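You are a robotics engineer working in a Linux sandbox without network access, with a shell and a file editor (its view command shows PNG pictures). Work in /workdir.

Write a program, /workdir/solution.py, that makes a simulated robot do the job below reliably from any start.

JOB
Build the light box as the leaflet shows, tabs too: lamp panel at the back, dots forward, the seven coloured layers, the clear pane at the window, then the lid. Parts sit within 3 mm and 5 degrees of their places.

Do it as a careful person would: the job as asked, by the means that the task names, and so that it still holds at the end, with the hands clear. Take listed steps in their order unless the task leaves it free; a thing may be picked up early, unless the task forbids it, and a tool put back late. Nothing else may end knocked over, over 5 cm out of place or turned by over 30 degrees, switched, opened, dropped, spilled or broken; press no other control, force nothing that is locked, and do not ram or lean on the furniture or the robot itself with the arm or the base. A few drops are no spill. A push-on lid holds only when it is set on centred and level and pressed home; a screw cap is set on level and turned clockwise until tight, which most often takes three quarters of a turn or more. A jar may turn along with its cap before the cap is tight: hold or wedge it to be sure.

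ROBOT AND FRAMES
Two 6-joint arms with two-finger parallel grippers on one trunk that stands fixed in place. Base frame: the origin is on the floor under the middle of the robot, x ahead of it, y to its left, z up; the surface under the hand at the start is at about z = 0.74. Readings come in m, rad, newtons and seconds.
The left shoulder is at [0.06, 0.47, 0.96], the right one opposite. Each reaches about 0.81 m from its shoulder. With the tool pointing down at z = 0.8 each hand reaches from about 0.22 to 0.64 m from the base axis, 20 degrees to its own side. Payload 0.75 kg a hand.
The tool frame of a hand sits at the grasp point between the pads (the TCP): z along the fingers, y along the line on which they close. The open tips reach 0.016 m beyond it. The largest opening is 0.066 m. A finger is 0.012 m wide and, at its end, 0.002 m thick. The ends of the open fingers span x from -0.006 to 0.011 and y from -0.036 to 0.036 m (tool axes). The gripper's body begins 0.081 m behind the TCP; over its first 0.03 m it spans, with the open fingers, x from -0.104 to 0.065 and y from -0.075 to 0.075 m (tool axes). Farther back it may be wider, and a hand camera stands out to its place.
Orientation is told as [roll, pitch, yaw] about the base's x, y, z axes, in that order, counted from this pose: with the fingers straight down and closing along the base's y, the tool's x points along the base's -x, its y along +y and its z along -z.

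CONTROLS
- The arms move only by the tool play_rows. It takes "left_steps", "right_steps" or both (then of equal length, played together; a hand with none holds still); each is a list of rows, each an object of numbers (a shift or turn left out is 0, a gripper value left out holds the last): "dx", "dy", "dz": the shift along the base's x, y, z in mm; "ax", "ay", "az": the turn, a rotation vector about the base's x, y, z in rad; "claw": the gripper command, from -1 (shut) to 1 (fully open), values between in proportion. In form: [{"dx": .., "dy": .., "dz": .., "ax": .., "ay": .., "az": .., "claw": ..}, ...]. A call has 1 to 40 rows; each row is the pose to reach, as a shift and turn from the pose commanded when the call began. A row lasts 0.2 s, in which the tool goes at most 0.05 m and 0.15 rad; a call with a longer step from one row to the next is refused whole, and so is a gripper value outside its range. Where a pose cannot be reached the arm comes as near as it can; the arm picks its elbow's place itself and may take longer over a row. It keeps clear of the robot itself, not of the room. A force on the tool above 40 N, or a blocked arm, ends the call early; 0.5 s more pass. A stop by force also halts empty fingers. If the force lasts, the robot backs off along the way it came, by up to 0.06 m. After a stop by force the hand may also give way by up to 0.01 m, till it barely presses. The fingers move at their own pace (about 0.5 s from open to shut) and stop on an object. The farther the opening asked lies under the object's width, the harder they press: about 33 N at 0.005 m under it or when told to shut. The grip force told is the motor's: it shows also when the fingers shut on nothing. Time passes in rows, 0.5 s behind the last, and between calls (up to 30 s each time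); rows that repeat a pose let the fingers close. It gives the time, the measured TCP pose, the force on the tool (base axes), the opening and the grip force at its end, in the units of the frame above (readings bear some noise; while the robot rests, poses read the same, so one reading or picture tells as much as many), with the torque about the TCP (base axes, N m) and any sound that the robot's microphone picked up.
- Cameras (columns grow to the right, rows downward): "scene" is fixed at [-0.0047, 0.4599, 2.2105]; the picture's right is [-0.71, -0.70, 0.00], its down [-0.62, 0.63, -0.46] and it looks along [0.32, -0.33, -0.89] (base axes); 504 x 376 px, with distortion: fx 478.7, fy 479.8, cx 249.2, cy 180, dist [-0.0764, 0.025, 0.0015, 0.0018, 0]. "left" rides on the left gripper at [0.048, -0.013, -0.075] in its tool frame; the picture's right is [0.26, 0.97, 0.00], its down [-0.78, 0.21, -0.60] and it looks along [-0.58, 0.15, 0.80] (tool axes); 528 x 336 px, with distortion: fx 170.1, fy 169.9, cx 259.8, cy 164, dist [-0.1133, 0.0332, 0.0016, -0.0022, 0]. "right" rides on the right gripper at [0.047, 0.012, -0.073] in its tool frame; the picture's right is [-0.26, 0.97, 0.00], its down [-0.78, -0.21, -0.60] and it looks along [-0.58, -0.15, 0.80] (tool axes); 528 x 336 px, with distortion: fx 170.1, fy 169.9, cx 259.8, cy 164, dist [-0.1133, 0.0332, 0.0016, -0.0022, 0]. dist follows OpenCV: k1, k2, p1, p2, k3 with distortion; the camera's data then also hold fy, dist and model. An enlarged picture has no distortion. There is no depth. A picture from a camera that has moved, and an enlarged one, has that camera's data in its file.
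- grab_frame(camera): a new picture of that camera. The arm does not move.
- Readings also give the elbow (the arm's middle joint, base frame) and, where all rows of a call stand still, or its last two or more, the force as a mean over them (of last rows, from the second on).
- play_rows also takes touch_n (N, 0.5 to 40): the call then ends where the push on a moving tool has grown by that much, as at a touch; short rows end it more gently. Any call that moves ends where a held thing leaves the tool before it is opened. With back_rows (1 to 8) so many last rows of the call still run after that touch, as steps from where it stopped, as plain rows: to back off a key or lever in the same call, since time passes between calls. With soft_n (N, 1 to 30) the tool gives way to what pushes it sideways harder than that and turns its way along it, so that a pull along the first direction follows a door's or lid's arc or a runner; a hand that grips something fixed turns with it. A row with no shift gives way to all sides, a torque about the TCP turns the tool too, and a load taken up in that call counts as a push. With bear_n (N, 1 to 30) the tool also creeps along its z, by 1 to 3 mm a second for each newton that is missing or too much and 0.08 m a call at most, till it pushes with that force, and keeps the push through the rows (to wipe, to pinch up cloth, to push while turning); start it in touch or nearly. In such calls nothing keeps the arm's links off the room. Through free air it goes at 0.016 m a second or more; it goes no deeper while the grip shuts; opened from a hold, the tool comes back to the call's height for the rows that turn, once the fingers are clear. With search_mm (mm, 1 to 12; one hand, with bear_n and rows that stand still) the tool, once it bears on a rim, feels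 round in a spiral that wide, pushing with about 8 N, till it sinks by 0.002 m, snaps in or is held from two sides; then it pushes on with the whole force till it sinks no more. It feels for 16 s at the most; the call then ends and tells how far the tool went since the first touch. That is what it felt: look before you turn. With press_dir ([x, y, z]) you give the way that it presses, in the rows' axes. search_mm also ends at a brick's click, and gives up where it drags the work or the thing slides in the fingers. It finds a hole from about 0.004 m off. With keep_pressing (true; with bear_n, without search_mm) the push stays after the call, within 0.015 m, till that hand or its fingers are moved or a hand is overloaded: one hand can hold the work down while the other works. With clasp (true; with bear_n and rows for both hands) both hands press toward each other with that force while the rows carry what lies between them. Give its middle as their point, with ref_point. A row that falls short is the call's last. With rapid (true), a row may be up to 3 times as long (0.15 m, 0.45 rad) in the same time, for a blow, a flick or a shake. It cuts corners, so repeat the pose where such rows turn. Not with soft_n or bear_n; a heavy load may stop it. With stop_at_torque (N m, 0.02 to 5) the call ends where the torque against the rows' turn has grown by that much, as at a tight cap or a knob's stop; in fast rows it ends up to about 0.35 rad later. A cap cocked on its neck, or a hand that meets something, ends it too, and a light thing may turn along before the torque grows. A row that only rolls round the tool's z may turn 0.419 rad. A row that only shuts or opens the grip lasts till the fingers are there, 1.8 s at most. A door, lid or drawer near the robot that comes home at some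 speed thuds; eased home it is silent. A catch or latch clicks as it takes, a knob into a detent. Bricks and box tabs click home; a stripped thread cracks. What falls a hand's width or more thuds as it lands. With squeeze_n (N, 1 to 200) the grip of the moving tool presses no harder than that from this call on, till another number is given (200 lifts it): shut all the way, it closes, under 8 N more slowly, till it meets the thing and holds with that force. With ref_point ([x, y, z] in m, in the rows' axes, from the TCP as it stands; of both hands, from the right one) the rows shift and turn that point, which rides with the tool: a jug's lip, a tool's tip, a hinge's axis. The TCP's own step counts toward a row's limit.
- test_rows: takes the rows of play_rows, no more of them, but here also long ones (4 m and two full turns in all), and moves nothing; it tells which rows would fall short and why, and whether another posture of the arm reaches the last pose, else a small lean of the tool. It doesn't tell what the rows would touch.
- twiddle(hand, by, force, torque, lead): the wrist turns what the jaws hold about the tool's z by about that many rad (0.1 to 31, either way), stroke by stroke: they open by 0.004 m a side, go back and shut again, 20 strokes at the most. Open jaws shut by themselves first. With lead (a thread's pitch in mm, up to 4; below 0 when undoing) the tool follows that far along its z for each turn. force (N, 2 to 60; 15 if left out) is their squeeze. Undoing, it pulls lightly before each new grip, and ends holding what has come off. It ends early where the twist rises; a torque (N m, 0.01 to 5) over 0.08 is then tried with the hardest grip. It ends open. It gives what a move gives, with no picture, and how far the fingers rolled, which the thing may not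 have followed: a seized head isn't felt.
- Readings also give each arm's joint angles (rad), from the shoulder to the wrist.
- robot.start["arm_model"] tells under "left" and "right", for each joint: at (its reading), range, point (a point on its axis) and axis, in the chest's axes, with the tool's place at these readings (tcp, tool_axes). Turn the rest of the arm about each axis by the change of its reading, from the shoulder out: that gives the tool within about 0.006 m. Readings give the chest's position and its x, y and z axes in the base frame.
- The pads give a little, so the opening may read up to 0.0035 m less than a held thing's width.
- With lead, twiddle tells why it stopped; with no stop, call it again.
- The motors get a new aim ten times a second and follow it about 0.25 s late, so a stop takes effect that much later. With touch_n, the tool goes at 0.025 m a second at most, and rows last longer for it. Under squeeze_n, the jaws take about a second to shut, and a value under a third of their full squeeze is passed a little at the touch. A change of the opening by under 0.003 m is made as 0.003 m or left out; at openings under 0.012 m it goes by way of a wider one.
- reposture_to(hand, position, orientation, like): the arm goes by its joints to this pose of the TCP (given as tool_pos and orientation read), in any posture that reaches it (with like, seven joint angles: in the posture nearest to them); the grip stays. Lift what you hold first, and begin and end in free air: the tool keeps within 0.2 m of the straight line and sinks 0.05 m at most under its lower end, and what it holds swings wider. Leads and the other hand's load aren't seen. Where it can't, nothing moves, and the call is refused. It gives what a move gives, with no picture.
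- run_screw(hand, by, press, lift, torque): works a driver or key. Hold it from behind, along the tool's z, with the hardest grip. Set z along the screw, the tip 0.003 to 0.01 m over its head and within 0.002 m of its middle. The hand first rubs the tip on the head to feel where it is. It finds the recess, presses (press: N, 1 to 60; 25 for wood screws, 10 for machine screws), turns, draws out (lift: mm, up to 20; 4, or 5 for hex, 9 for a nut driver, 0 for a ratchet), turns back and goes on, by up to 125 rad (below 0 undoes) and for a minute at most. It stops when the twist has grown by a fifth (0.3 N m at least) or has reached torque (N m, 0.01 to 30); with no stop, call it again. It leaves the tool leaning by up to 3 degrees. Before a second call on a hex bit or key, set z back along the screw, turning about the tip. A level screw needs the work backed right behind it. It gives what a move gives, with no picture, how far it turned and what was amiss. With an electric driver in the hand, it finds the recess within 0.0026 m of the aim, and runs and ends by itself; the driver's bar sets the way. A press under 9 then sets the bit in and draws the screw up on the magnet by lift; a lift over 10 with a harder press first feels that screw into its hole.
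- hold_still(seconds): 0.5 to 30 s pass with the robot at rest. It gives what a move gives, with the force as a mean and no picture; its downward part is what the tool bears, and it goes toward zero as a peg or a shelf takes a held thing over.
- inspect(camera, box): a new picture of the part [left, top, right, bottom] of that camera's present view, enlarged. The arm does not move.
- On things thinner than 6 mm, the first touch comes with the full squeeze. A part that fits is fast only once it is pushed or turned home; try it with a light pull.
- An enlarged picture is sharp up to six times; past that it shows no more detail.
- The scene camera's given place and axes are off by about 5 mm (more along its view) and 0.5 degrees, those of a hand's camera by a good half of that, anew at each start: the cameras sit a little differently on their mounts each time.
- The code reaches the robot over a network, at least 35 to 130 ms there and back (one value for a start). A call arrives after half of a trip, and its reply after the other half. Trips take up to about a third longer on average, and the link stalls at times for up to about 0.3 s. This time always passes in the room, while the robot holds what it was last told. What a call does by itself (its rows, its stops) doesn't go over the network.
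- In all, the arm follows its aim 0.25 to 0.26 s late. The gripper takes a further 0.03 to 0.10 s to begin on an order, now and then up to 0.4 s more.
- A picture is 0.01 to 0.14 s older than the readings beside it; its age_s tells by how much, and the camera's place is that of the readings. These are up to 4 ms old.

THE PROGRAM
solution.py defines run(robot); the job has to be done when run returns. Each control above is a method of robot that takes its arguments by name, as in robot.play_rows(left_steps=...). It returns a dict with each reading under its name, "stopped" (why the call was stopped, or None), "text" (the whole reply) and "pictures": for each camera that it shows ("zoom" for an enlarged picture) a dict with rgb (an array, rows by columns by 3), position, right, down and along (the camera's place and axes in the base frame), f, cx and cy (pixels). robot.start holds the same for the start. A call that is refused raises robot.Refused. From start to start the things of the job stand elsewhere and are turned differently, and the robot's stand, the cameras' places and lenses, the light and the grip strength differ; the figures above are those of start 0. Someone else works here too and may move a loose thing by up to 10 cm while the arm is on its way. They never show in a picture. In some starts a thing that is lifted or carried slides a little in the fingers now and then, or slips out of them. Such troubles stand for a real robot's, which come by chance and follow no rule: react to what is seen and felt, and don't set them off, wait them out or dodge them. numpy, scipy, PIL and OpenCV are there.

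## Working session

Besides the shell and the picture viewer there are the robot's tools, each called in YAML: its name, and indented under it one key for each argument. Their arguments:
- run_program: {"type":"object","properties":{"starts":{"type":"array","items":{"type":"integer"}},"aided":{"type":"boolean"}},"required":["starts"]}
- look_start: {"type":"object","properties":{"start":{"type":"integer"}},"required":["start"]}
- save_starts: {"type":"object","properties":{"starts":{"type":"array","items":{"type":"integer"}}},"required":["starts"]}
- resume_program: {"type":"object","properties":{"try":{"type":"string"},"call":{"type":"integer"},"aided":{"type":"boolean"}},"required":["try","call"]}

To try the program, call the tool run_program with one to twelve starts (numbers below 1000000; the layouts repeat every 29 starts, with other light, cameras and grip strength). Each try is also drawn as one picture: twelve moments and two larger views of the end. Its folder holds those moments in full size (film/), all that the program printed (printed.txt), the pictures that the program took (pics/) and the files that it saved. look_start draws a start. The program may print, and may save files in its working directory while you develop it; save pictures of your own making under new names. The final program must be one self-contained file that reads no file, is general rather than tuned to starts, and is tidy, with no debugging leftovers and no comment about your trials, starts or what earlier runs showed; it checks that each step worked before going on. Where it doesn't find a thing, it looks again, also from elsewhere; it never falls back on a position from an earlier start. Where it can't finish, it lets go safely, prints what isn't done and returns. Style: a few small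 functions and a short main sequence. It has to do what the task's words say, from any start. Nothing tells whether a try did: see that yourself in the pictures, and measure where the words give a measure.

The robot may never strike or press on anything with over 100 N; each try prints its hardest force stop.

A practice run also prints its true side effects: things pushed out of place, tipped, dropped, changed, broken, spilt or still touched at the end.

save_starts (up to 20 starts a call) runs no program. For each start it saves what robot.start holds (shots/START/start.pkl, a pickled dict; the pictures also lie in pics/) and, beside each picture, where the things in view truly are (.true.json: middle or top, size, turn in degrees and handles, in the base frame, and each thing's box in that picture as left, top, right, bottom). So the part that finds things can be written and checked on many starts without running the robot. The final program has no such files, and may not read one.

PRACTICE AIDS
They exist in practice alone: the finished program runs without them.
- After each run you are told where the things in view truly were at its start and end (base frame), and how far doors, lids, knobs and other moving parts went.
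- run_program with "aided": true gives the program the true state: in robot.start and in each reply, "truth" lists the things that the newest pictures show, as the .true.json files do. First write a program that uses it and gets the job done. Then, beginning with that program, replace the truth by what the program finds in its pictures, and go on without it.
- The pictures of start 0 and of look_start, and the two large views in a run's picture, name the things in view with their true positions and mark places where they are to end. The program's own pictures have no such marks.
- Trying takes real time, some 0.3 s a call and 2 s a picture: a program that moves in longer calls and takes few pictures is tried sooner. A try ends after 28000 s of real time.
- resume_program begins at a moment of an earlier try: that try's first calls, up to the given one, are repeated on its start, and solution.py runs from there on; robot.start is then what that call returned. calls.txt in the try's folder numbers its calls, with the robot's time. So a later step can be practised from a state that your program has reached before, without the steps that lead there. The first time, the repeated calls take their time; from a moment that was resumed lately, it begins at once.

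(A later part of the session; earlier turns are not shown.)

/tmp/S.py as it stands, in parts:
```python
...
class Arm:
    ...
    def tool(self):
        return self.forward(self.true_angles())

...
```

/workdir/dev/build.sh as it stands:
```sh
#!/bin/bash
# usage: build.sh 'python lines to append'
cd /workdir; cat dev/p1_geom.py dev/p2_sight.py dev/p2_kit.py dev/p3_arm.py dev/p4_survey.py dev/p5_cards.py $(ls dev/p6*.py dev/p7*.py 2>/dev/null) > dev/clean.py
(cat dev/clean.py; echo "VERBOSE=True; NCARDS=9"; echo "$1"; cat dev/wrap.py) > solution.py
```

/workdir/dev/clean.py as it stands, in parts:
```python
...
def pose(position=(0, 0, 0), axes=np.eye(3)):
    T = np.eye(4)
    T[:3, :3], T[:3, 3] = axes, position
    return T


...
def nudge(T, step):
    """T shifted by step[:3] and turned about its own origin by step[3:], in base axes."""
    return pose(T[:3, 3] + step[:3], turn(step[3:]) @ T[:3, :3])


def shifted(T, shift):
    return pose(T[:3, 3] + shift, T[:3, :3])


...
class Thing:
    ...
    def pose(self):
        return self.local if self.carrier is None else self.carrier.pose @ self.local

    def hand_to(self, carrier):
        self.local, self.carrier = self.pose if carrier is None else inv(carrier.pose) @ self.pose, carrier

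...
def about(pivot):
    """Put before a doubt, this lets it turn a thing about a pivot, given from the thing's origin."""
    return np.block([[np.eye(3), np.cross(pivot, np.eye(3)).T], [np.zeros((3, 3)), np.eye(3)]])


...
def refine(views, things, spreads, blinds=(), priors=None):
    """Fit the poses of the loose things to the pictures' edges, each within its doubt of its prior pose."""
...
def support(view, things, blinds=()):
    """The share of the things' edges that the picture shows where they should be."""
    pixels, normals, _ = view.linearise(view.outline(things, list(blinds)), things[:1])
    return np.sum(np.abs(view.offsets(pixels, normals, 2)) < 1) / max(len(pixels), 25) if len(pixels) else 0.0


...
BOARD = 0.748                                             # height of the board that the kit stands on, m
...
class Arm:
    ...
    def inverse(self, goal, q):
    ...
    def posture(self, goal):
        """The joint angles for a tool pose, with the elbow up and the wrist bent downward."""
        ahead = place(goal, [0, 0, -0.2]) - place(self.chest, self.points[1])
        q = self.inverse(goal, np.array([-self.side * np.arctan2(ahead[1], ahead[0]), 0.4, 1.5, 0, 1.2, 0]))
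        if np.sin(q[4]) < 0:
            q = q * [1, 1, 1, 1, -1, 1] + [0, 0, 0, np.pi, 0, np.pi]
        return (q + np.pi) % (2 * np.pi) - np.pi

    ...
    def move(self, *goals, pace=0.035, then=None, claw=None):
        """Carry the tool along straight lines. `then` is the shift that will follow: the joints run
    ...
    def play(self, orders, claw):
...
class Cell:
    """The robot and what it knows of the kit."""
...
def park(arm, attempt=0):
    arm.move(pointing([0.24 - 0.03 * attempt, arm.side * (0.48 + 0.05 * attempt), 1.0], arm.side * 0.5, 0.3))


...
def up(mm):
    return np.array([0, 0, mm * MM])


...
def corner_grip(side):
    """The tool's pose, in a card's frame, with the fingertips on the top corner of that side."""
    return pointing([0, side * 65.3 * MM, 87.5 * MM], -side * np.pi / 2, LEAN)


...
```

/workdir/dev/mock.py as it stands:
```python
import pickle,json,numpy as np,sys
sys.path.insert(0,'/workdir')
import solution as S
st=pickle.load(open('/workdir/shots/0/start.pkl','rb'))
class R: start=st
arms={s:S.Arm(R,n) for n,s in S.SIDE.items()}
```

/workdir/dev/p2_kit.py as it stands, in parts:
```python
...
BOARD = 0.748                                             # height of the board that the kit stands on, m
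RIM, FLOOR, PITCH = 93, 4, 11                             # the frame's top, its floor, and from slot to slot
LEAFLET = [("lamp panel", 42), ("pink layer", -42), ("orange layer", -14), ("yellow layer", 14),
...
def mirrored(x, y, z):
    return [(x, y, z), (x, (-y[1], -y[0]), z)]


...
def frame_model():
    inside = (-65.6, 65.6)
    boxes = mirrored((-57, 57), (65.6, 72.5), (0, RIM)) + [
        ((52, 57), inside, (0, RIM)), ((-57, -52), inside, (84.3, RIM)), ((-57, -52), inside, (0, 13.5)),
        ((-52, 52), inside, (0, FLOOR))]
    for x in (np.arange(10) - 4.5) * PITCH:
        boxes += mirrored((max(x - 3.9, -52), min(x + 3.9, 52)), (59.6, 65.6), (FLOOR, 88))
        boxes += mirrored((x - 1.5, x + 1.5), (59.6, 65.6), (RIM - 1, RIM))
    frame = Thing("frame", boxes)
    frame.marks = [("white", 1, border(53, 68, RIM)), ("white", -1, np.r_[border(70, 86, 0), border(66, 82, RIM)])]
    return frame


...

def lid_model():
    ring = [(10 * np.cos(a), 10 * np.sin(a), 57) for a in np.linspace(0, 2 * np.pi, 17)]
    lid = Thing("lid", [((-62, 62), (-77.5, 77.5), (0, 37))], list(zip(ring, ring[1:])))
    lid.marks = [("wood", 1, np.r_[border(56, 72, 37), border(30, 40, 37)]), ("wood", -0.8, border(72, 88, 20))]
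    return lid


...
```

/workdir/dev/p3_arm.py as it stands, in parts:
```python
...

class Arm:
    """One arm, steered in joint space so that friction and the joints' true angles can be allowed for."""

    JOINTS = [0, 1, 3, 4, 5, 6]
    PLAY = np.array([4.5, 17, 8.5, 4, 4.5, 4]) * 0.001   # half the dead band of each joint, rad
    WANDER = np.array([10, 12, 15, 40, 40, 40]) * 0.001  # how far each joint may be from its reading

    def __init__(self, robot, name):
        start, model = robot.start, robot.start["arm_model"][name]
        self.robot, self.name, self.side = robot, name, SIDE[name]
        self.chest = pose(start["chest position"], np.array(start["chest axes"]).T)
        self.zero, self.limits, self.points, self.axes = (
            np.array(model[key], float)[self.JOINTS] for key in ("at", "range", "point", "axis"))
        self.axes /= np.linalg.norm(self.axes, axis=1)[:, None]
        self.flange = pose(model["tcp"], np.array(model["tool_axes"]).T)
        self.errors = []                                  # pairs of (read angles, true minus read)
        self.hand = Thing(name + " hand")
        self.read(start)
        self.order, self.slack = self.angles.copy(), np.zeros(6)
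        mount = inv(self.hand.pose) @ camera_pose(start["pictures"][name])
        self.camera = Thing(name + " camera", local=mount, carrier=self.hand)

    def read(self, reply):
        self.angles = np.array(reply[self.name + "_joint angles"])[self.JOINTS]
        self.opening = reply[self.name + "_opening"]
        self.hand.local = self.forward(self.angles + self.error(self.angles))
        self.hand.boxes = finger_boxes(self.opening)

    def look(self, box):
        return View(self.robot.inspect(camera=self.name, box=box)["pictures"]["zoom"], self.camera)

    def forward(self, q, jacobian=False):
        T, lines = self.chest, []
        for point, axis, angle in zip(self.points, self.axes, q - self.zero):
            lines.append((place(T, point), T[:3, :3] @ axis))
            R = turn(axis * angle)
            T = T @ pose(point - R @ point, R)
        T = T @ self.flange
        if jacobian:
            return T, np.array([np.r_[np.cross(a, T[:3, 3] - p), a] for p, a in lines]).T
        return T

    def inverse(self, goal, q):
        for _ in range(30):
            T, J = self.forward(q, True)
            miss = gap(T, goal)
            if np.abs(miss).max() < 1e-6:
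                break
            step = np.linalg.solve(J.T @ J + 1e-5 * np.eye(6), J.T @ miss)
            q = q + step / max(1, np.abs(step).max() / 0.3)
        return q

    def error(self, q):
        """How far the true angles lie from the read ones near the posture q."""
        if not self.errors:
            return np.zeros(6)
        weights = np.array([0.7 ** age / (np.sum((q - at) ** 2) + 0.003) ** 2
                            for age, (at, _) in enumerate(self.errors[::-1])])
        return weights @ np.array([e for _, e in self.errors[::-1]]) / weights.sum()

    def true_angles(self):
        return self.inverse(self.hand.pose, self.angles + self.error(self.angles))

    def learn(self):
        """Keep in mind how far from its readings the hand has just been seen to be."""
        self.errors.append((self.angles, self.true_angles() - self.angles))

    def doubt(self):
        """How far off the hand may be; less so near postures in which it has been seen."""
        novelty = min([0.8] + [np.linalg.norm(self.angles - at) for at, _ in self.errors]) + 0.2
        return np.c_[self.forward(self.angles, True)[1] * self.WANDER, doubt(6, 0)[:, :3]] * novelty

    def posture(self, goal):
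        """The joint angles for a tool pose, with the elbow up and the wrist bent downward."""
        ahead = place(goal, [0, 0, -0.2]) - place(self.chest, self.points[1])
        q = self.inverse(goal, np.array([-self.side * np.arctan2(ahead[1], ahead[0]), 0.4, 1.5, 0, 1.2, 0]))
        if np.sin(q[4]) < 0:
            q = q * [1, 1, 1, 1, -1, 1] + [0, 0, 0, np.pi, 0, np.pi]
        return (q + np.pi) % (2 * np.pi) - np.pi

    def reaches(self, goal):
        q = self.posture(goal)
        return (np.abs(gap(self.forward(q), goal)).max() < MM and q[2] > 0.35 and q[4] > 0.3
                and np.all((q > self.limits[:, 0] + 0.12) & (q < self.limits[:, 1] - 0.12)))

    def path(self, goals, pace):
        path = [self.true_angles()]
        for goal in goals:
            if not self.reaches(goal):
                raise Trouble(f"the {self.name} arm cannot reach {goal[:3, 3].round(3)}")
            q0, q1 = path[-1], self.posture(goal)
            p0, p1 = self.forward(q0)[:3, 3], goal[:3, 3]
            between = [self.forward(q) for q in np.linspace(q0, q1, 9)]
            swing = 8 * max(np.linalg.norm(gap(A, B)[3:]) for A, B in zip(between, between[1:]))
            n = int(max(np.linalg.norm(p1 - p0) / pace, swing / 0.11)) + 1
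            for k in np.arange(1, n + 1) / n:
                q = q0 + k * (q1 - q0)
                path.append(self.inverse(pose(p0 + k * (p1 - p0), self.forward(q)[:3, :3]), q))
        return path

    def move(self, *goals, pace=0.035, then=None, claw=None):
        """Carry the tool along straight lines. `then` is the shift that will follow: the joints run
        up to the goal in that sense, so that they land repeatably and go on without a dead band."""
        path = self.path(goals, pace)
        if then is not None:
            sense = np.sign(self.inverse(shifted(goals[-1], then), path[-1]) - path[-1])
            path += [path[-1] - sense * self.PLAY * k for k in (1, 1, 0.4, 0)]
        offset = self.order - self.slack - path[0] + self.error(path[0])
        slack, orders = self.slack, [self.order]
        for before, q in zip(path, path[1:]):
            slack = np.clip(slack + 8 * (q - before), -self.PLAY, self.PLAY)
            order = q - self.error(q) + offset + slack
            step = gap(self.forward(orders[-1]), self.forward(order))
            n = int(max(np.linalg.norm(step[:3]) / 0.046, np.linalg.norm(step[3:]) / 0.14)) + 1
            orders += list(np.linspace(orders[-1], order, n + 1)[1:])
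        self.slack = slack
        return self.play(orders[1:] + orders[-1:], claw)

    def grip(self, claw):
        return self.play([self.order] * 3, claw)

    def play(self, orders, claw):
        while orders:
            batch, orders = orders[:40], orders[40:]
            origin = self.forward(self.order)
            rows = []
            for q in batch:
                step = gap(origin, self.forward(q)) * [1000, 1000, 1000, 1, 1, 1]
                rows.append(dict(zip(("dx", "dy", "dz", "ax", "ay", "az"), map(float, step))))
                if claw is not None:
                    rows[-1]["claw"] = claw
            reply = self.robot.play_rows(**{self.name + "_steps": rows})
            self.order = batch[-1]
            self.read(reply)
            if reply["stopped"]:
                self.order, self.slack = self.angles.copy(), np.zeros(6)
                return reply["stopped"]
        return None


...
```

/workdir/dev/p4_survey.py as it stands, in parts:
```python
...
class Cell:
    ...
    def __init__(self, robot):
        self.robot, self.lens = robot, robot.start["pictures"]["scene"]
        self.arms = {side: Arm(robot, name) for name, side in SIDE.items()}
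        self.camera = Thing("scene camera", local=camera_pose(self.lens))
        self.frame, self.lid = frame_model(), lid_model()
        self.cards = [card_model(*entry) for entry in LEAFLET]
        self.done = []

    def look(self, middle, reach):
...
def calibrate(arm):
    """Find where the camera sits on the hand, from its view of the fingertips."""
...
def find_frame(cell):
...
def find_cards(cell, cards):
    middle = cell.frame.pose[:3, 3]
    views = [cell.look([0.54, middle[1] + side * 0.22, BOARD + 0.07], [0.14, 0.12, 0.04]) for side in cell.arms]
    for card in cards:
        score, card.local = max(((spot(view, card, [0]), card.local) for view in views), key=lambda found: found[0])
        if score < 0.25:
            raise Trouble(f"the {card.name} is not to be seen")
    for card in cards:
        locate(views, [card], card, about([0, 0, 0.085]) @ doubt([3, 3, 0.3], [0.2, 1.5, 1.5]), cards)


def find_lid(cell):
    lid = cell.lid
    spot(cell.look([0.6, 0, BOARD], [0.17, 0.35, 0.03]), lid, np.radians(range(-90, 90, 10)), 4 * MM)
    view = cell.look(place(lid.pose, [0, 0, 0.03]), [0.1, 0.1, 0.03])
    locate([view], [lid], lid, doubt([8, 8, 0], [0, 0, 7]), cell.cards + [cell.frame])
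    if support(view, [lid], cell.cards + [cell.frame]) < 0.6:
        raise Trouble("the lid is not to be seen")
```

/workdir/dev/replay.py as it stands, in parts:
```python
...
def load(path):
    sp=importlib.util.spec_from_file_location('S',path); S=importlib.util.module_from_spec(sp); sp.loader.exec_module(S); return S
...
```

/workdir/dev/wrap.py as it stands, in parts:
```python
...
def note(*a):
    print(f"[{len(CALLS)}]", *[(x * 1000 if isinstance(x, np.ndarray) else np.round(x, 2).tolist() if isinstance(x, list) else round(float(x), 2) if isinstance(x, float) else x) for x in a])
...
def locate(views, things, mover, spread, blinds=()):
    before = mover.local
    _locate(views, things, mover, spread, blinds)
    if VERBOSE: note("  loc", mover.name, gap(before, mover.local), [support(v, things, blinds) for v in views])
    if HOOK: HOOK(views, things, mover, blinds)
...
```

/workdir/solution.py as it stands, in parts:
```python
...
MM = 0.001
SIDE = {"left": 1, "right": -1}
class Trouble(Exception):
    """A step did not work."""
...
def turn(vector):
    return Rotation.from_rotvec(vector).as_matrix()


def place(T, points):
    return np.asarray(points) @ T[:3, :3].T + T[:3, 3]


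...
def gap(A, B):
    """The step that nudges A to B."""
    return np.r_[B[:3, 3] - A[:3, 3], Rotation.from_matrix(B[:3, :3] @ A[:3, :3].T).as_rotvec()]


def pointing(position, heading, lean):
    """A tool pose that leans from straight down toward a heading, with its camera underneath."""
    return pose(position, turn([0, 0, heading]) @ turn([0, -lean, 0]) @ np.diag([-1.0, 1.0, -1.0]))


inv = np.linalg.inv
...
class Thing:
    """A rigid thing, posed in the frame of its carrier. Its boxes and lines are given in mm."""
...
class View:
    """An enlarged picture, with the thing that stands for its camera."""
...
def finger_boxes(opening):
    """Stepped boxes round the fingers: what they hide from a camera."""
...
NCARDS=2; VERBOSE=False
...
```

```bash
cd /workdir; cat > /tmp/exp.py <<'E'
def run(robot):
    np.set_printoptions(precision=0,suppress=True,linewidth=200,formatter={'float':lambda x:f'{x:3.0f}'})
    cell=Cell(robot)
    for a in cell.arms.values(): park(a)
    for s,a in cell.arms.items():
        G=pose([.52,.03,BOARD+.15])@corner_grip(s)
        a.move(G,then=up(-10)); q=a.posture(G); sense=np.sign(a.inverse(shifted(G,up(-10)),q)-q); o=a.order.copy(); r0=a.angles
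        print(a.name,sense)
        for name,prof in [('fast',(3,3,.4,0,0)),('slow',(3,3,3,1,.7,.45,.25,.1,0,0)),('big',(4,4,4,2,1.5,1,.7,.45,.25,.1,0,0))]:
            out=[]
            for k in range(6):
                a.play([o-sense*a.PLAY*c for c in np.r_[prof[0]/2,prof]],None); out.append((a.angles-r0)*1000)
            print(name,'mean',np.mean(out,0),'sd*10',np.std(out,0)*10,'elbow',np.array(out)[:,2])
        out=[]
        for k in range(1,17):
            a.play([o+sense*0.002*k],None); out.append((a.angles-r0)*sense*1000)
        for k in range(1,17):
            a.play([o+sense*0.002*(16-2*k)],None); out.append((a.angles-r0)*sense*1000)
        print(np.array(out).T)
        park(a)
E
dev/build.sh; cat dev/clean.py /tmp/exp.py > solution.py
```

```text
(no output)
```

run_program:
  starts: [0]
  aided: true

```text
start 0: the program ran to its end; ended at 173 s after 106 calls; force stops 0; side effects: none; picture: runs/012_start0/film.png
truly, at the start (base frame, m): clear pane middle [0.432, -0.175, 0.801], turned -90.0 degrees; purple landscape layer middle [0.492, 0.235, 0.801], turned -90.0 degrees; blue landscape layer middle [0.465, -0.175, 0.801], turned -90.0 degrees; teal landscape layer middle [0.452, 0.235, 0.801], turned -90.0 degrees; green landscape layer middle [0.502, -0.175, 0.801], turned -90.0 degrees; yellow landscape layer middle [0.572, 0.235, 0.801], turned -90.0 degrees; orange landscape layer middle [0.532, 0.235, 0.801], turned -90.0 degrees; pink landscape layer middle [0.537, -0.175, 0.801], turned -90.0 degrees; white lamp panel middle [0.612, 0.235, 0.801], turned -90.0 degrees; wooden light box lid middle [0.66, -0.15, 0.776], turned 75.0 degrees; white light box frame middle [0.495, 0.03, 0.794], turned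 -90.0 degrees; slate project board middle [0.565, 0.03, 0.755], turned -90.0 degrees; teal box right lid wing middle [0.5, 1.006, 0.741], turned to 0.0 degrees (shut 90.0, open 0.0); teal box lid flap middle [0.6, 0.914, 0.741], turned to 0.0 degrees (shut 90.0, open 0.0)
truly, at the end (base frame, m): clear pane middle [0.432, -0.175, 0.801], turned -90.0 degrees; purple landscape layer middle [0.492, 0.235, 0.801], turned -90.0 degrees; blue landscape layer middle [0.465, -0.175, 0.801], turned -90.0 degrees; teal landscape layer middle [0.452, 0.235, 0.801], turned -90.0 degrees; green landscape layer middle [0.502, -0.175, 0.801], turned -90.0 degrees; yellow landscape layer middle [0.572, 0.235, 0.801], turned -90.0 degrees; orange landscape layer middle [0.532, 0.235, 0.801], turned -90.0 degrees; pink landscape layer middle [0.537, -0.175, 0.801], turned -90.0 degrees; white lamp panel middle [0.612, 0.235, 0.801], turned -90.0 degrees; wooden light box lid middle [0.66, -0.15, 0.776], turned 75.0 degrees
truly, parts that move: teal box right lid wing turns from 90 (shut) to 0 (open) degrees: 0 at the start, 0 to 0 on the way, 0 at the end; teal box lid flap turns from 90 (shut) to 0 (open) degrees: 0 at the start, 0 to 0 on the way, 0 at the end
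left [ -1   1   1   1  -1  -1]
fast mean [ -1  -6  12   2  -6  -7] sd*10 [ 15  36  38  23  18  32] elbow [ 10  12   8   8  19  14]
slow mean [ -3  -5   9   3  -3  -7] sd*10 [ 15   5  11  17  11  26] elbow [  8   7   8  10  10   8]
big mean [ -3  -4   7   2  -2  -7] sd*10 [  9  19  21  23  19  32] elbow [ 10   7   7   7   3   5]
[[  4   4   7   9  12  12  14  18  21  23  23  25  30  30  33  35  35  32  26  25  21  16  11   5   4   2  -5  -7 -14 -16 -23 -26]
 [ -2  -2   2   3   9   9  12  12  17  19  19  23  24  28  28  33  33  33  33  33  33  33  31  26  21  21  17  10   9   7  -4  -7]
 [  8  10  10  10  17  20  20  22  22  22  22  24  33  34  34  34  34  34  34  34  33  26  22  17  14   1   1   1  -7  -7  -7  -9]
 [  4   4   4   4  11  11  11  14  18  18  18  18  23  26  28  30  31  23  19  18  18  11   4  -2  -2 -10 -12 -14 -23 -23 -24 -30]
 [  4   4   4   5   9  12  14  18  18  19  21  23  26  30  30  32  33  28  28  23  19  18  12  11   5  -9  -9  -9 -14 -17 -17 -19]
 [  9   9   9  10  17  16  16  24  24  24  24  28  33  37  38  37  38  31  23  21  21  17  10  -0   2  -5  -9  -9 -18 -18 -16 -26]]
right [  1   1   1   1  -1  -1]
fast mean [ -1  -4   6   5  -3  -3] sd*10 [ 11  22  32  15  21  33] elbow [  4  13   4   4   6   7]
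slow mean [ -2  -3   7   5  -5  -2] sd*10 [  9  21  36   9  11  23] elbow [  2   9   6  13   9   4]
big mean [ -2  -5  11   6  -6  -4] sd*10 [ 11  19  24  18  10  24] elbow [ 14   7   9  11   9  13]
[[ -1   2   4   6   7   9  11  12  14  16  19  21  25  26  28  30  30  28  25  19  18  11   7   2  -3  -7  -8 -14 -17 -21 -26 -28]
 [ -3  -3   4   5   5   5   5  16  16  16  18  19  25  26  26  26  26  28  28  28  28  28  28  28  26  26  19  19  18  16  11  -2]
 [ 13  14  16  23  23  23  27  23  23  27  28  30  32  34  35  46  44  35  35  28  28  23  16  14  11   2  -7 -14 -19 -26 -27 -27]
 [  7   7   9  13  18  18  21  18  20  25  26  28  26  30  33  35  37  33  26  23  16  13   9   4   4   0 -12 -15 -17 -19 -21 -22]
 [  7  12   5  14  18  18  23  19  19  25  28  32  32  32  33  40  39  28  28  23  19  14   7   5   4  -5 -12 -16 -17 -26 -29 -26]
 [  5   7   7  15  17  17  19  19  21  24  24  26  28  28  28  33  33  26  22  17  14   8   8   1  -0  -7 -16 -23 -23 -27 -32 -32]]
```

```bash
cd /workdir; python - <<'E'
s=open('dev/p3_arm.py').read()
a=s.index('class Arm:'); 
s=s[:a]+'''class Arm:
    """One arm, steered in joint space so that friction and the readings' errors can be allowed for."""

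    JOINTS = [0, 1, 3, 4, 5, 6]
    PLAY = np.array([4.5, 15, 9, 4.5, 4.5, 4.5]) * 0.001  # half the dead band of each joint, rad
    WANDER = np.array([10, 12, 15, 45, 45, 45]) * 0.001   # how far each joint may be from its reading

    def __init__(self, robot, name):
        start, model = robot.start, robot.start["arm_model"][name]
        self.robot, self.name, self.side = robot, name, SIDE[name]
        self.chest = pose(start["chest position"], np.array(start["chest axes"]).T)
        self.zero, self.limits, self.points, self.axes = (
            np.array(model[key], float)[self.JOINTS] for key in ("at", "range", "point", "axis"))
        self.axes /= np.linalg.norm(self.axes, axis=1)[:, None]
        self.flange = pose(model["tcp"], np.array(model["tool_axes"]).T)
        self.errors = []                                  # pairs of (read angles, error seen there)
        self.hand = Thing(name + " hand")
        self.read(start)
        self.order, self.slack, self.sag = self.angles, np.zeros(6), np.zeros(6)
        mount = inv(self.hand.pose) @ camera_pose(start["pictures"][name])
        self.camera = Thing(name + " camera", local=mount, carrier=self.hand)

    def read(self, reply):
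        self.angles = np.array(reply[self.name + "_joint angles"])[self.JOINTS]
        self.opening = reply[self.name + "_opening"]
        shift, twist = self.error(self.angles)
        self.hand.local = shifted(self.forward(self.angles + twist), shift)
        self.hand.boxes = finger_boxes(self.opening)

    def look(self, box):
        return View(self.robot.inspect(camera=self.name, box=box)["pictures"]["zoom"], self.camera)

    def forward(self, q, jacobian=False):
        T, lines = self.chest, []
        for point, axis, R in zip(self.points, self.axes, turn(self.axes * (q - self.zero)[:, None])):
            lines.append((place(T, point), T[:3, :3] @ axis))
            T = T @ pose(point - R @ point, R)
        T = T @ self.flange
        if jacobian:
            points, axes = np.swapaxes(lines, 0, 1)
            return T, np.c_[np.cross(axes, T[:3, 3] - points), axes].T
        return T

    def inverse(self, goal, q):
        for _ in range(30):
            T, J = self.forward(q, True)
            miss = gap(T, goal)
            if np.abs(miss).max() < 1e-6:
                break
            step = np.linalg.solve(J.T @ J + 1e-5 * np.eye(6), J.T @ miss)
            q = q + step / max(1, np.abs(step).max() / 0.3)
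        return q

    def learn(self):
        """Keep in mind how the hand, as just seen, differs from its readings: by a shift and a twist of the wrist."""
        twist = np.zeros(6)
        for _ in range(4):
            T, J = self.forward(self.angles + twist, True)
            miss = gap(T, self.hand.pose)
            twist[3:] += np.linalg.solve(J[3:, 3:], miss[3:])
        self.errors.append((self.angles, np.r_[miss[:3], twist]))

    def error(self, q):
        """The shift and twist to expect where the joints read q."""
        if not self.errors:
            return np.zeros(3), np.zeros(6)
        places, errors = map(np.array, zip(*self.errors[::-1]))
        weights = (0.6 ** np.arange(len(places)) + 0.02) / (((places - q) ** 2).sum(1) + 0.002) ** 2
        return np.split(weights @ errors / weights.sum(), [3])

    def doubt(self):
        """How far off the hand may be; less so near postures in which it has been seen."""
        novelty = min([0.8] + [np.linalg.norm(self.angles - at) for at, _ in self.errors]) + 0.2
        return np.c_[self.forward(self.angles, True)[1] * self.WANDER, doubt(6, 0)[:, :3]] * novelty

    def posture(self, goal):
        """What the joints read at a tool pose, with the elbow up and the wrist bent down; None if out of reach."""
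        ahead = place(goal, [0, 0, -0.2]) - place(self.chest, self.points[1])
        q = self.inverse(goal, np.array([-self.side * np.arctan2(ahead[1], ahead[0]), 0.4, 1.5, 0, 1.2, 0]))
        if np.sin(q[4]) < 0:
            q = q * [1, 1, 1, 1, -1, 1] + [0, 0, 0, np.pi, 0, np.pi]
        q = (q + np.pi) % (2 * np.pi) - np.pi
        q[2] = max(q[2], 0.4)
        for _ in range(2):
            shift, twist = self.error(q)
            q = self.inverse(shifted(goal, -shift), q + twist) - twist
        there = np.abs(gap(self.forward(q + twist), shifted(goal, -shift))).max() < MM
        free = np.all((q > self.limits[:, 0] + 0.1) & (q < self.limits[:, 1] - 0.1))
        return q if there and free and q[2] > 0.3 and q[4] > 0.25 else None

    def path(self, goals, pace):
        path = [self.angles]
        for goal in goals:
            q0, q1 = path[-1], self.posture(goal)
            if q1 is None:
                raise Trouble(f"the {self.name} arm cannot reach {goal[:3, 3].round(3)}")
            between = [self.forward(q) for q in np.linspace(q0, q1, 9)]
            p0, p1 = between[0][:3, 3], between[-1][:3, 3]
            swing = 8 * max(np.linalg.norm(gap(A, B)[3:]) for A, B in zip(between, between[1:]))
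            n = int(max(np.linalg.norm(p1 - p0) / pace, swing / min(0.11, 5 * pace))) + 1
            for k in np.arange(1, n + 1) / n:
                q = q0 + k * (q1 - q0)
                path.append(self.inverse(pose(p0 + k * (p1 - p0), self.forward(q)[:3, :3]), q))
        return path

    def move(self, *goals, pace=0.035, then=None, claw=None):
        """Carry the tool along straight lines. `then` is the shift that will follow: the joints run
        up to the goal in that sense, so that they land repeatably and go on without a dead band."""
        path = self.path(goals, pace)
        if then is not None:
            sense = np.sign(self.inverse(shifted(self.forward(path[-1]), then), path[-1]) - path[-1])
            path += [path[-1] - sense * self.PLAY * k for k in (1, 1, 0.6, 0.3, 0)]
        orders = [self.order]
        for before, q in zip(path, path[1:]):
            self.slack = np.clip(self.slack + 8 * (q - before), -self.PLAY, self.PLAY)
            order = q + self.sag + self.slack
            step = gap(self.forward(orders[-1]), self.forward(order))
            n = int(max(np.linalg.norm(step[:3]) / 0.046, np.linalg.norm(step[3:]) / 0.14)) + 1
            orders += list(np.linspace(orders[-1], order, n + 1)[1:])
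        self.play(orders[1:] + orders[-1:], claw)
        trust = min(1, 0.45 + np.linalg.norm(path[-1] - path[0]))
        self.sag = self.sag + trust * (self.order - self.slack - self.angles - self.sag)

    def grip(self, claw):
        self.play([self.order] * 3, claw)

    def play(self, orders, claw):
        for batch in (orders[k:k + 40] for k in range(0, len(orders), 40)):
            origin, rows = self.forward(self.order), []
            for q in batch:
                step = gap(origin, self.forward(q)) * [1000, 1000, 1000, 1, 1, 1]
                rows.append(dict(zip(("dx", "dy", "dz", "ax", "ay", "az"), map(float, step))))
                if claw is not None:
                    rows[-1]["claw"] = claw
            reply = self.robot.play_rows(**{self.name + "_steps": rows})
            self.order = batch[-1]
            self.read(reply)
            if reply["stopped"]:
                self.order, self.slack, self.sag = self.angles, np.zeros(6), np.zeros(6)
                raise Trouble(f"the {self.name} arm was stopped: {reply['stopped']}")


def camera_pose(picture):
    axes = np.c_[picture["right"], picture["down"], picture["along"]]
    return pose(picture["position"], Rotation.from_matrix(axes).as_matrix())
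'''
open('dev/p3_arm.py','w').write(s)
E
dev/build.sh; python - <<'E'
exec(open('/workdir/dev/mock.py').read())
from solution import *
import json
a=arms[-1]; sh=place(a.chest,a.points[1]); print(sh,a.limits.T.round(2).tolist())
def r(T): return np.linalg.norm(place(T,[0,0,-.2])-sh)
for n in range(20):
    th={t['name']:t for t in json.load(open(f'shots/{n}/pics/000_scene.true.json'))['things']}
    l=th['wooden light box lid']; F=th['white light box frame']['centre']; out=[]
    for lean in (.7,.85,1.0):
        best=(9,)
        for d in ((-90-l['yaw'])%180,(-90-l['yaw'])%180-180):
            for h in range(-60,100,3):
                A=pointing([*l['centre'][:2],.805],np.radians(h),lean); B=pointing([*F[:2],.805+.125],np.radians(h+d),lean)
                best=min(best,(round(max(r(A),r(shifted(A,[0,0,.04])),r(B)),3),h,h+d))
        out.append(tuple(map(float,best)))
    print(n,l['centre'][:2],l['yaw'],F[1],out)
E
```

```text
[ 0.1 -0.5  1. ] [[-3.05, -1.82, 0.03, -3.05, -1.83, -3.05], [3.05, 1.22, 3.11, 3.05, 2.2, 3.05]]
0 [0.66, -0.15] 75.0 0.03 [(0.552, 27.0, 42.0), (0.53, 27.0, 42.0), (0.514, 24.0, 39.0)]
1 [0.635, -0.175] -90.0 0.03 [(0.548, 45.0, 45.0), (0.523, 45.0, 45.0), (0.501, 45.0, 45.0)]
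2 [0.662, -0.195] -99.0 -0.07 [(0.534, 24.0, 33.0), (0.512, 21.0, 30.0), (0.496, 21.0, 30.0)]
3 [0.668, -0.072] -18.0 0.03 [(0.619, 63.0, -9.0), (0.605, 63.0, -9.0), (0.594, 66.0, -6.0)]
4 [0.672, -0.085] -175.0 0.03 [(0.603, 15.0, 100.0), (0.585, 12.0, 97.0), (0.57, 12.0, 97.0)]
5 [0.665, -0.102] 34.0 0.03 [(0.58, 30.0, 86.0), (0.559, 27.0, 83.0), (0.542, 27.0, 83.0)]
6 [0.649, -0.174] 28.0 0.03 [(0.552, -3.0, 59.0), (0.53, 0.0, 62.0), (0.512, 3.0, 65.0)]
7 [0.657, -0.121] -178.0 0.03 [(0.585, 0.0, 88.0), (0.567, 0.0, 88.0), (0.555, 0.0, 88.0)]
8 [0.659, -0.172] -102.0 0.03 [(0.548, 33.0, 45.0), (0.523, 33.0, 45.0), (0.503, 30.0, 42.0)]
9 [0.623, -0.169] -81.0 0.03 [(0.548, 54.0, 45.0), (0.523, 54.0, 45.0), (0.501, 54.0, 45.0)]
10 [0.663, -0.155] -144.0 0.03 [(0.557, 15.0, 69.0), (0.535, 15.0, 69.0), (0.518, 18.0, 72.0)]
11 [0.66, -0.16] 137.0 0.03 [(0.577, 60.0, 13.0), (0.558, 60.0, 13.0), (0.543, 60.0, 13.0)]
12 [0.633, -0.085] 88.0 0.03 [(0.563, 30.0, 32.0), (0.54, 33.0, 35.0), (0.524, 33.0, 35.0)]
13 [0.658, -0.136] 101.0 0.03 [(0.56, 39.0, 28.0), (0.538, 39.0, 28.0), (0.52, 36.0, 25.0)]
14 [0.635, -0.175] -90.0 0.03 [(0.548, 45.0, 45.0), (0.523, 45.0, 45.0), (0.501, 45.0, 45.0)]
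15 [0.635, -0.175] -90.0 0.03 [(0.548, 45.0, 45.0), (0.523, 45.0, 45.0), (0.501, 45.0, 45.0)]
16 [0.667, -0.171] -63.0 0.03 [(0.563, 51.0, 24.0), (0.544, 48.0, 21.0), (0.526, 48.0, 21.0)]
17 [0.667, -0.105] 66.0 0.03 [(0.581, 27.0, 51.0), (0.558, 30.0, 54.0), (0.542, 27.0, 51.0)]
18 [0.656, -0.165] 13.0 -0.07 [(0.543, 21.0, 98.0), (0.523, 18.0, 95.0), (0.508, 15.0, 92.0)]
19 [0.701, -0.173] -92.0 0.03 [(0.579, 21.0, 23.0), (0.557, 21.0, 23.0), (0.54, 24.0, 26.0)]
```

```bash
cd /workdir; python - <<'E'
s=open('dev/p2_kit.py').read()
s=s.replace("RIM, FLOOR, PITCH = 93, 4, 11 ","RIM, FLOOR, PITCH = 93, 8, 11 ")
s=s.replace("(84.3, RIM)","(84.4, RIM)").replace("(0, 13.5)","(0, 13.8)").replace("max(x - 3.9, -52), min(x + 3.9, 52)), (59.6, 65.6), (FLOOR, 88)","max(x - 4, -52), min(x + 4, 52)), (59.6, 65.6), (FLOOR, 89.4)")
s=s.replace('''def lid_model():''','''def rack_model(cards):
    """The two rails that hold a row of cards."""
    feet = np.array([card.pose[:3, 3] for card in cards])
    low, high = feet[:, 0].min() / MM, feet[:, 0].max() / MM
    return Thing("rack", mirrored((-14, high - low + 14), (37, 53), (0, 22.2)),
                 local=pose([low * MM, feet[:, 1].mean(), BOARD]))


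def lid_model():''')
open('dev/p2_kit.py','w').write(s)
s=open('dev/p4_survey.py').read()
s=s.replace('''        locate(views, [card], card, about([0, 0, 0.085]) @ doubt([3, 3, 0.3], [0.2, 1.5, 1.5]), cards)
''','''        locate(views, [card], card, about([0, 0, 0.085]) @ doubt([3, 3, 0.3], [0.2, 1, 1]), cards)
        card.side = 1 if card.pose[1, 3] > middle[1] else -1
    for side in {card.side for card in cards}:
        cell.racks[side] = rack = rack_model([card for card in cards if card.side == side])
        locate(views, [rack], rack, doubt([2, 1, 0.1], [0, 0, 0.5]), cards)
''').replace("        self.done = []\n","        self.racks, self.done = {}, []\n")
open('dev/p4_survey.py','w').write(s)
E
cat > dev/p5_cards.py <<'E'


# ---------------------------------------------------------------- cards

LEAN = 0.87                                               # of the fingers from straight down, rad
OPEN, NARROW, AJAR, SHUT = 1.0, -0.35, -0.7, -1.0         # gripper commands
WIDE_BOX, FRONT_BOX = [100, 0, 428, 208], [115, 0, 415, 190]


def up(mm):
    return np.array([0, 0, mm * MM])


def back(tool, mm):
    return shifted(tool, -tool[:3, 2] * mm * MM)


def corner_grip(side):
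    """The tool's pose, in a card's frame, with the fingertips on the top corner of that side."""
    return pointing([0, side * 65 * MM, 87 * MM], -side * np.pi / 2, LEAN)


def slot(cell, card, height=FLOOR):
    """The card's pose over its slot, with its foot at that height."""
    return cell.frame.pose @ pose(np.array([(4 - cell.cards.index(card)) * PITCH, 0, height]) * MM)


def sight(cell, arm, box, things):
    """Look through the arm's camera and fix the hand's pose against things that stand still."""
    view = arm.look(box)
    blinds = [thing for thing in cell.cards + [cell.frame, cell.lid, arm.hand] if thing not in things]
    guess, spread = arm.hand.local, arm.doubt()
    for widen in (1, 2.5):
        arm.hand.local = guess
        locate([view], things, arm.hand, spread * widen, blinds)
        if support(view, things, blinds) > 0.4:
            arm.learn()
            return view
    arm.hand.local = guess
    raise Trouble(f"the {arm.name} camera does not show what it should")


def built(cell):
    return [cell.frame] + cell.done


def watch(cell, arm):
    """Put the arm's camera in front of the frame."""
    arm.move(cell.frame.pose @ pointing([-0.15, arm.side * 0.03, 0.22], -arm.side * 0.1, 0.85), claw=OPEN)
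    sight(cell, arm, FRONT_BOX, built(cell))


def check_rack(cell, arm, card):
    """Fix the hand's pose against the rack, and measure how the cards lean in it."""
    row = [other for other in cell.cards if other.side == card.side and other not in cell.done]
    things = row + [cell.racks[card.side], cell.frame]
    view, lean = sight(cell, arm, WIDE_BOX, things), doubt([1.2, 0.5, 0.1], [0.1, 1.5, 0.4])
    for other in row:
        locate([view], [other], other, lean, things + [arm.hand])
    refine([view], things, {arm.hand: arm.doubt(), **{other: lean for other in row}}, [arm.hand])
    arm.learn()
    note("rack", gap(card.pose @ corner_grip(arm.side), arm.hand.pose), support(view, things, [arm.hand]), support(view, [card], things + [arm.hand]))


def pick(cell, arm, card):
    def grip():
        return pose(place(card.pose, up(80)) - up(80), card.pose[:3, :3]) @ corner_grip(arm.side)

    above = shifted(back(grip(), 30), [-0.03, 0, 0.07])
    arm.move(shifted(above, up(40)), above, claw=0.2)
    check_rack(cell, arm, card)
    arm.move(back(grip(), 28), pace=0.015, claw=NARROW)
    check_rack(cell, arm, card)
    arm.move(grip(), pace=0.008)
    check_rack(cell, arm, card)
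    arm.grip(SHUT)
    card.hand_to(arm.hand)
    card.local[1, 3] = 0
    arm.move(shifted(arm.hand.pose, up(30)), pace=0.008)
    arm.move(shifted(arm.hand.pose, up(108)))


def track(cell, arm, card, slide):
    """Measure where the held card is, with the cameras of both hands."""
    other, still = cell.arms[-arm.side], built(cell)
    views = [sight(cell, arm, WIDE_BOX, still), sight(cell, other, FRONT_BOX, still)]
    blinds = [arm.hand, other.hand]
    spread = about(-card.local[:3, 3]) @ doubt([slide, 0.7, slide], [0.4 * slide, 0.7 * slide, 0.4 * slide])
    locate(views, [card], card, spread, still + blinds)
    refine(views, still + [card], {card: spread, arm.hand: arm.doubt() / 3, other.hand: other.doubt() / 3}, blinds)
    note("card", card.name[:5], gap(slot(cell, card, 0), card.pose), gap(inv(corner_grip(arm.side)), card.local), [support(v, [card], still + blinds) for v in views], [support(v, still, [card] + blinds) for v in views])
    return views


def insert(cell, arm, card):
    def holding(height):
        return slot(cell, card, height) @ inv(card.local)

    arm.move(holding(132))
    track(cell, arm, card, 3)
    arm.move(holding(RIM + 25), pace=0.01)
    for _ in range(5):
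        arm.move(holding(RIM + 7), then=up(-10), pace=0.008)
        track(cell, arm, card, 1)
        miss = gap(card.pose, slot(cell, card, RIM + 7))
        if abs(miss[0]) + 0.065 * abs(miss[5]) < 2.0 * MM and abs(miss[1]) < 1.3 * MM and abs(miss[3]) < 0.015:
            break
    arm.move(holding(RIM - 22), pace=0.004)
    track(cell, arm, card, 1.5)
    arm.move(holding(FLOOR + 20), pace=0.006)
    track(cell, arm, card, 1.5)
    arm.grip(AJAR)
    card.hand_to(None)
    card.local = slot(cell, card)
    arm.move(shifted(back(arm.hand.pose, 30), up(10)), pace=0.01)
    arm.move(shifted(back(arm.hand.pose, 30), up(50)))
    other = cell.arms[-arm.side]
    view = sight(cell, other, FRONT_BOX, built(cell))
    locate([view], [card], card, doubt([0.5, 0.5, 6], [0.5, 0.3, 0.2]), built(cell) + [other.hand])
    note("seated", gap(slot(cell, card), card.pose), support(view, [card], built(cell) + [other.hand]))
    cell.done.append(card)
E
cat > dev/p6_lid.py <<'E'


# ---------------------------------------------------------------- lid

def knob_grip(heading):
    """The tool's pose, in the lid's frame, with the fingertips on the knob."""
    return pose(axes=turn([0, 0, heading])) @ pointing([-2 * MM, 0, 57 * MM], 0, LEAN)


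def plan_carry(cell, goals):
    """The arm, grip and goal with which the lid is carried with the most reach to spare."""
    def stretch(plan):
        arm, grip, goal = plan
        wrists = [place(lid @ grip, [0, 0, -0.2]) for lid in (cell.lid.pose, goal)]
        return max(np.linalg.norm(wrist - place(arm.chest, arm.points[1])) for wrist in wrists)

    plans = [(arm, knob_grip(heading), goal) for arm in cell.arms.values()
             for heading in np.radians(range(0, 360, 4)) for goal in goals]
    plan = min(plans, key=stretch)
    return plan, stretch(plan)


def pick_lid(cell, arm, grip):
    lid = cell.lid
    above = shifted(back(lid.pose @ grip, 40), up(50))
    arm.move(shifted(above, up(70)), above, claw=0.4)
    sight(cell, arm, WIDE_BOX, [lid])
    arm.move(back(lid.pose @ grip, 25), pace=0.015)
    sight(cell, arm, WIDE_BOX, [lid])
    arm.move(lid.pose @ grip, pace=0.008)
    sight(cell, arm, WIDE_BOX, [lid])
    note("knob", gap(lid.pose @ grip, arm.hand.pose))
    arm.grip(SHUT)
    note("opening", arm.opening * 1000)
    lid.hand_to(arm.hand)
    arm.move(shifted(back(arm.hand.pose, 10), up(40)), pace=0.012)
E
cat > dev/p7_main.py <<'E'


def run(robot):
    cell = Cell(robot)
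    for arm in cell.arms.values():
        calibrate(arm)
    find_frame(cell)
    find_cards(cell, cell.cards)
    find_lid(cell)
    watcher = None
    for card in cell.cards[:NCARDS]:
        arm, other = cell.arms[card.side], cell.arms[-card.side]
        pick(cell, arm, card)
        if watcher is not other:
            watch(cell, other)
            watcher = other
        insert(cell, arm, card)
    for arm in cell.arms.values():
        park(arm)
    (arm, grip, goal), stretch = plan_carry(cell, [cell.frame.pose @ pose(up(125), turn([0, 0, a])) for a in (0, np.pi)])
    note("stretch", stretch)
    pick_lid(cell, arm, grip)
    other = cell.arms[-arm.side]
    arm.move(shifted(back(arm.hand.pose, 60), up(90)), shifted(goal, [0, -0.03, 0.04]) @ grip)
    other.move(cell.frame.pose @ pointing([-0.02, 0.17, 0.22], -1.5, 0.9))
    sight(cell, other, FRONT_BOX, built(cell))
    arm.move(nudge(goal, [0, -0.03, 0.06, 0.7, 0, 0]) @ grip)
    other.look([100, 0, 428, 208]); other.look([180, 50, 350, 160])
    arm.move(nudge(goal, [0, -0.03, 0.06, 0.35, 0, 0]) @ grip)
    other.look([180, 50, 350, 160])
    arm.move(goal @ grip)
    other.move(cell.frame.pose @ pointing([-0.09, 0.14, 0.22], -1.0, 0.85))
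    sight(cell, other, FRONT_BOX, built(cell)); arm.look(WIDE_BOX)
E
dev/build.sh 'VERBOSE=False'; python -c "import solution"
```

```text
(no output)
```

run_program:
  starts: [1]
  aided: true

```text
start 1: the program ran to its end; ended at 360 s after 254 calls; force stops 0; side effects: none; picture: runs/013_start1/film.png
truly, at the start (base frame, m): clear pane middle [0.432, -0.175, 0.801], turned -90.0 degrees; purple landscape layer middle [0.492, 0.235, 0.801], turned -90.0 degrees; blue landscape layer middle [0.465, -0.175, 0.801], turned -90.0 degrees; teal landscape layer middle [0.452, 0.235, 0.801], turned -90.0 degrees; green landscape layer middle [0.502, -0.175, 0.801], turned -90.0 degrees; yellow landscape layer middle [0.572, 0.235, 0.801], turned -90.0 degrees; orange landscape layer middle [0.532, 0.235, 0.801], turned -90.0 degrees; pink landscape layer middle [0.537, -0.175, 0.801], turned -90.0 degrees; white lamp panel middle [0.612, 0.235, 0.801], turned -90.0 degrees; wooden light box lid middle [0.635, -0.175, 0.776], turned -90.0 degrees; white light box frame middle [0.495, 0.03, 0.794], turned -90.0 degrees; slate project board middle [0.565, 0.03, 0.755], turned -90.0 degrees
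truly, at the end (base frame, m): clear pane middle [0.431, -0.175, 0.801], turned -90.0 degrees; purple landscape layer middle [0.462, 0.03, 0.809], turned -90.0 degrees; blue landscape layer middle [0.473, 0.031, 0.809], turned -90.0 degrees; teal landscape layer middle [0.483, 0.03, 0.809], turned -90.0 degrees; green landscape layer middle [0.495, 0.03, 0.809], turned -90.0 degrees; yellow landscape layer middle [0.505, 0.03, 0.809], turned -90.0 degrees; orange landscape layer middle [0.517, 0.03, 0.809], turned -90.0 degrees; pink landscape layer middle [0.527, 0.03, 0.809], turned -90.0 degrees; white lamp panel middle [0.539, 0.03, 0.809], turned -90.0 degrees; wooden light box lid middle [0.635, -0.175, 0.776], turned -90.0 degrees; white light box frame middle [0.495, 0.03, 0.794], turned -90.0 degrees; slate project board middle [0.565, 0.03, 0.755], turned -90.0 degrees; light box leaflet middle [0.872, 0.143, 0.873], turned -91.0 degrees
eal  [-0.4  0.9 27.6  6.7 -1.5  1.1] [-2.4  0.7 -2.5 -5.9 -3.7  0.9] [0.0, 0.91] [0.91, 0.9]
[188] seated [-0.   0.1 -0.4 -0.4 -0.  -0.2] 0.93
[190] rack [-32.7 -25.4  93.5  27.2  27.8  10.4] 0.53 0.84
[192] rack [ -0.4 -23.7  17.9  -5.8  11.6  17.1] 0.53 0.74
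[194] rack [ -3.9  -0.3  -1.8   5.6  -3.8 -19.8] 0.52 0.7
[202] card blue  [ -1.4   2.4 129.5  18.6 -14.5  13.4] [ -1.4  -1.6  -2.1  -8.1  -6.4 -14.8] [0.56, 1.0] [0.82, 0.81]
[206] card blue  [ 2.4 -5.6 95.8 -0.4  6.1 -7.4] [ -1.   -1.3  -2.  -11.5 -10.6 -10.2] [0.57, 0.97] [0.83, 0.84]
[209] card blue  [ 0.2 -1.8 99.4 -0.6  8.  -1. ] [ -0.6  -0.9  -2.1 -18.4  -7.7  -9.6] [0.53, 0.88] [0.83, 0.87]
[212] card blue  [  1.5  -0.9 100.5   0.3  -1.1  -5.5] [ -0.7  -1.   -2.1 -18.6  -7.3  -5.4] [0.55, 0.96] [0.82, 0.84]
[215] card blue  [ 0.4 -0.7 71.3  2.4  0.1  7.4] [ -0.7  -0.9  -1.4 -27.1 -13.   -5.6] [0.77, 0.93] [0.8, 0.85]
[218] card blue  [  2.5  -0.8  29.8  -0.2 -13.8  -0.4] [ -0.4  -1.   -0.5 -21.9 -15.4 -11.9] [0.12, 0.9] [0.88, 0.83]
[222] seated [ 0.  -0.  -0.5 -1.  -0.2  0.2] 0.65
[224] rack [-25.4  23.6  90.8 -19.8  10.5  -9.9] 0.82 0.76
[226] rack [  9.2  21.8  18.8   2.7  -3.  -13.2] 0.8 0.77
[228] rack [ 2.   0.4 -2.1  3.9  2.6  3.5] 0.75 0.69
[236] card purpl [ -3.8  -0.5 132.4  -4.1   7.5   4.8] [-1.9 -0.6 -3.6  4.   0.  -2.3] [0.62, 0.96] [0.8, 0.87]
[240] card purpl [-0.9  0.8 98.5  1.4  2.3  1.2] [-1.  -0.6 -2.8  5.8 -0.8 -7.1] [0.54, 0.99] [0.81, 0.87]
[243] card purpl [ 1.8 -0.2 69.6 -1.5 -3.   1.3] [-1.3  2.  -2.8 -3.1 -6.5 -4.6] [0.64, 0.92] [0.8, 0.87]
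[246] card purpl [ 0.2  0.5 29.1 -1.8  4.7 -4. ] [ -2.    0.4  -2.4   9.4 -15.3  -5.1] [0.04, 0.94] [0.9, 0.88]
[250] seated [-0.1  0.1  0.1  0.5 -0.4 -0.5] 0.93
[252] rack [-12.  -22.2  89.9   5.3  63.9  13.2] 0.61 0.19
Traceback (most recent call last):
  File "solution.py", line 824, in run
    _run(Logged(robot))
    ~~~~^^^^^^^^^^^^^^^
  File "solution.py", line 767, in run
    pick(cell, arm, card)
    ~~~~^^^^^^^^^^^^^^^^^
  File "solution.py", line 670, in pick
    check_rack(cell, arm, card)
    ~~~~~~~~~~^^^^^^^^^^^^^^^^^
  File "solution.py", line 654, in check_rack
    view, lean = sight(cell, arm, WIDE_BOX, things), doubt([1.2, 0.5, 0.1], [0.1, 1.5, 0.4])
                 ~~~~~^^^^^^^^^^^^^^^^^^^^^^^^^^^^^
  File "solution.py", line 637, in sight
    raise Trouble(f"the {arm.name} camera does not show what it should")
<run_path>.Trouble: the right camera does not show what it should
cpu 66 t 359.4 calls 254 pics 125
```

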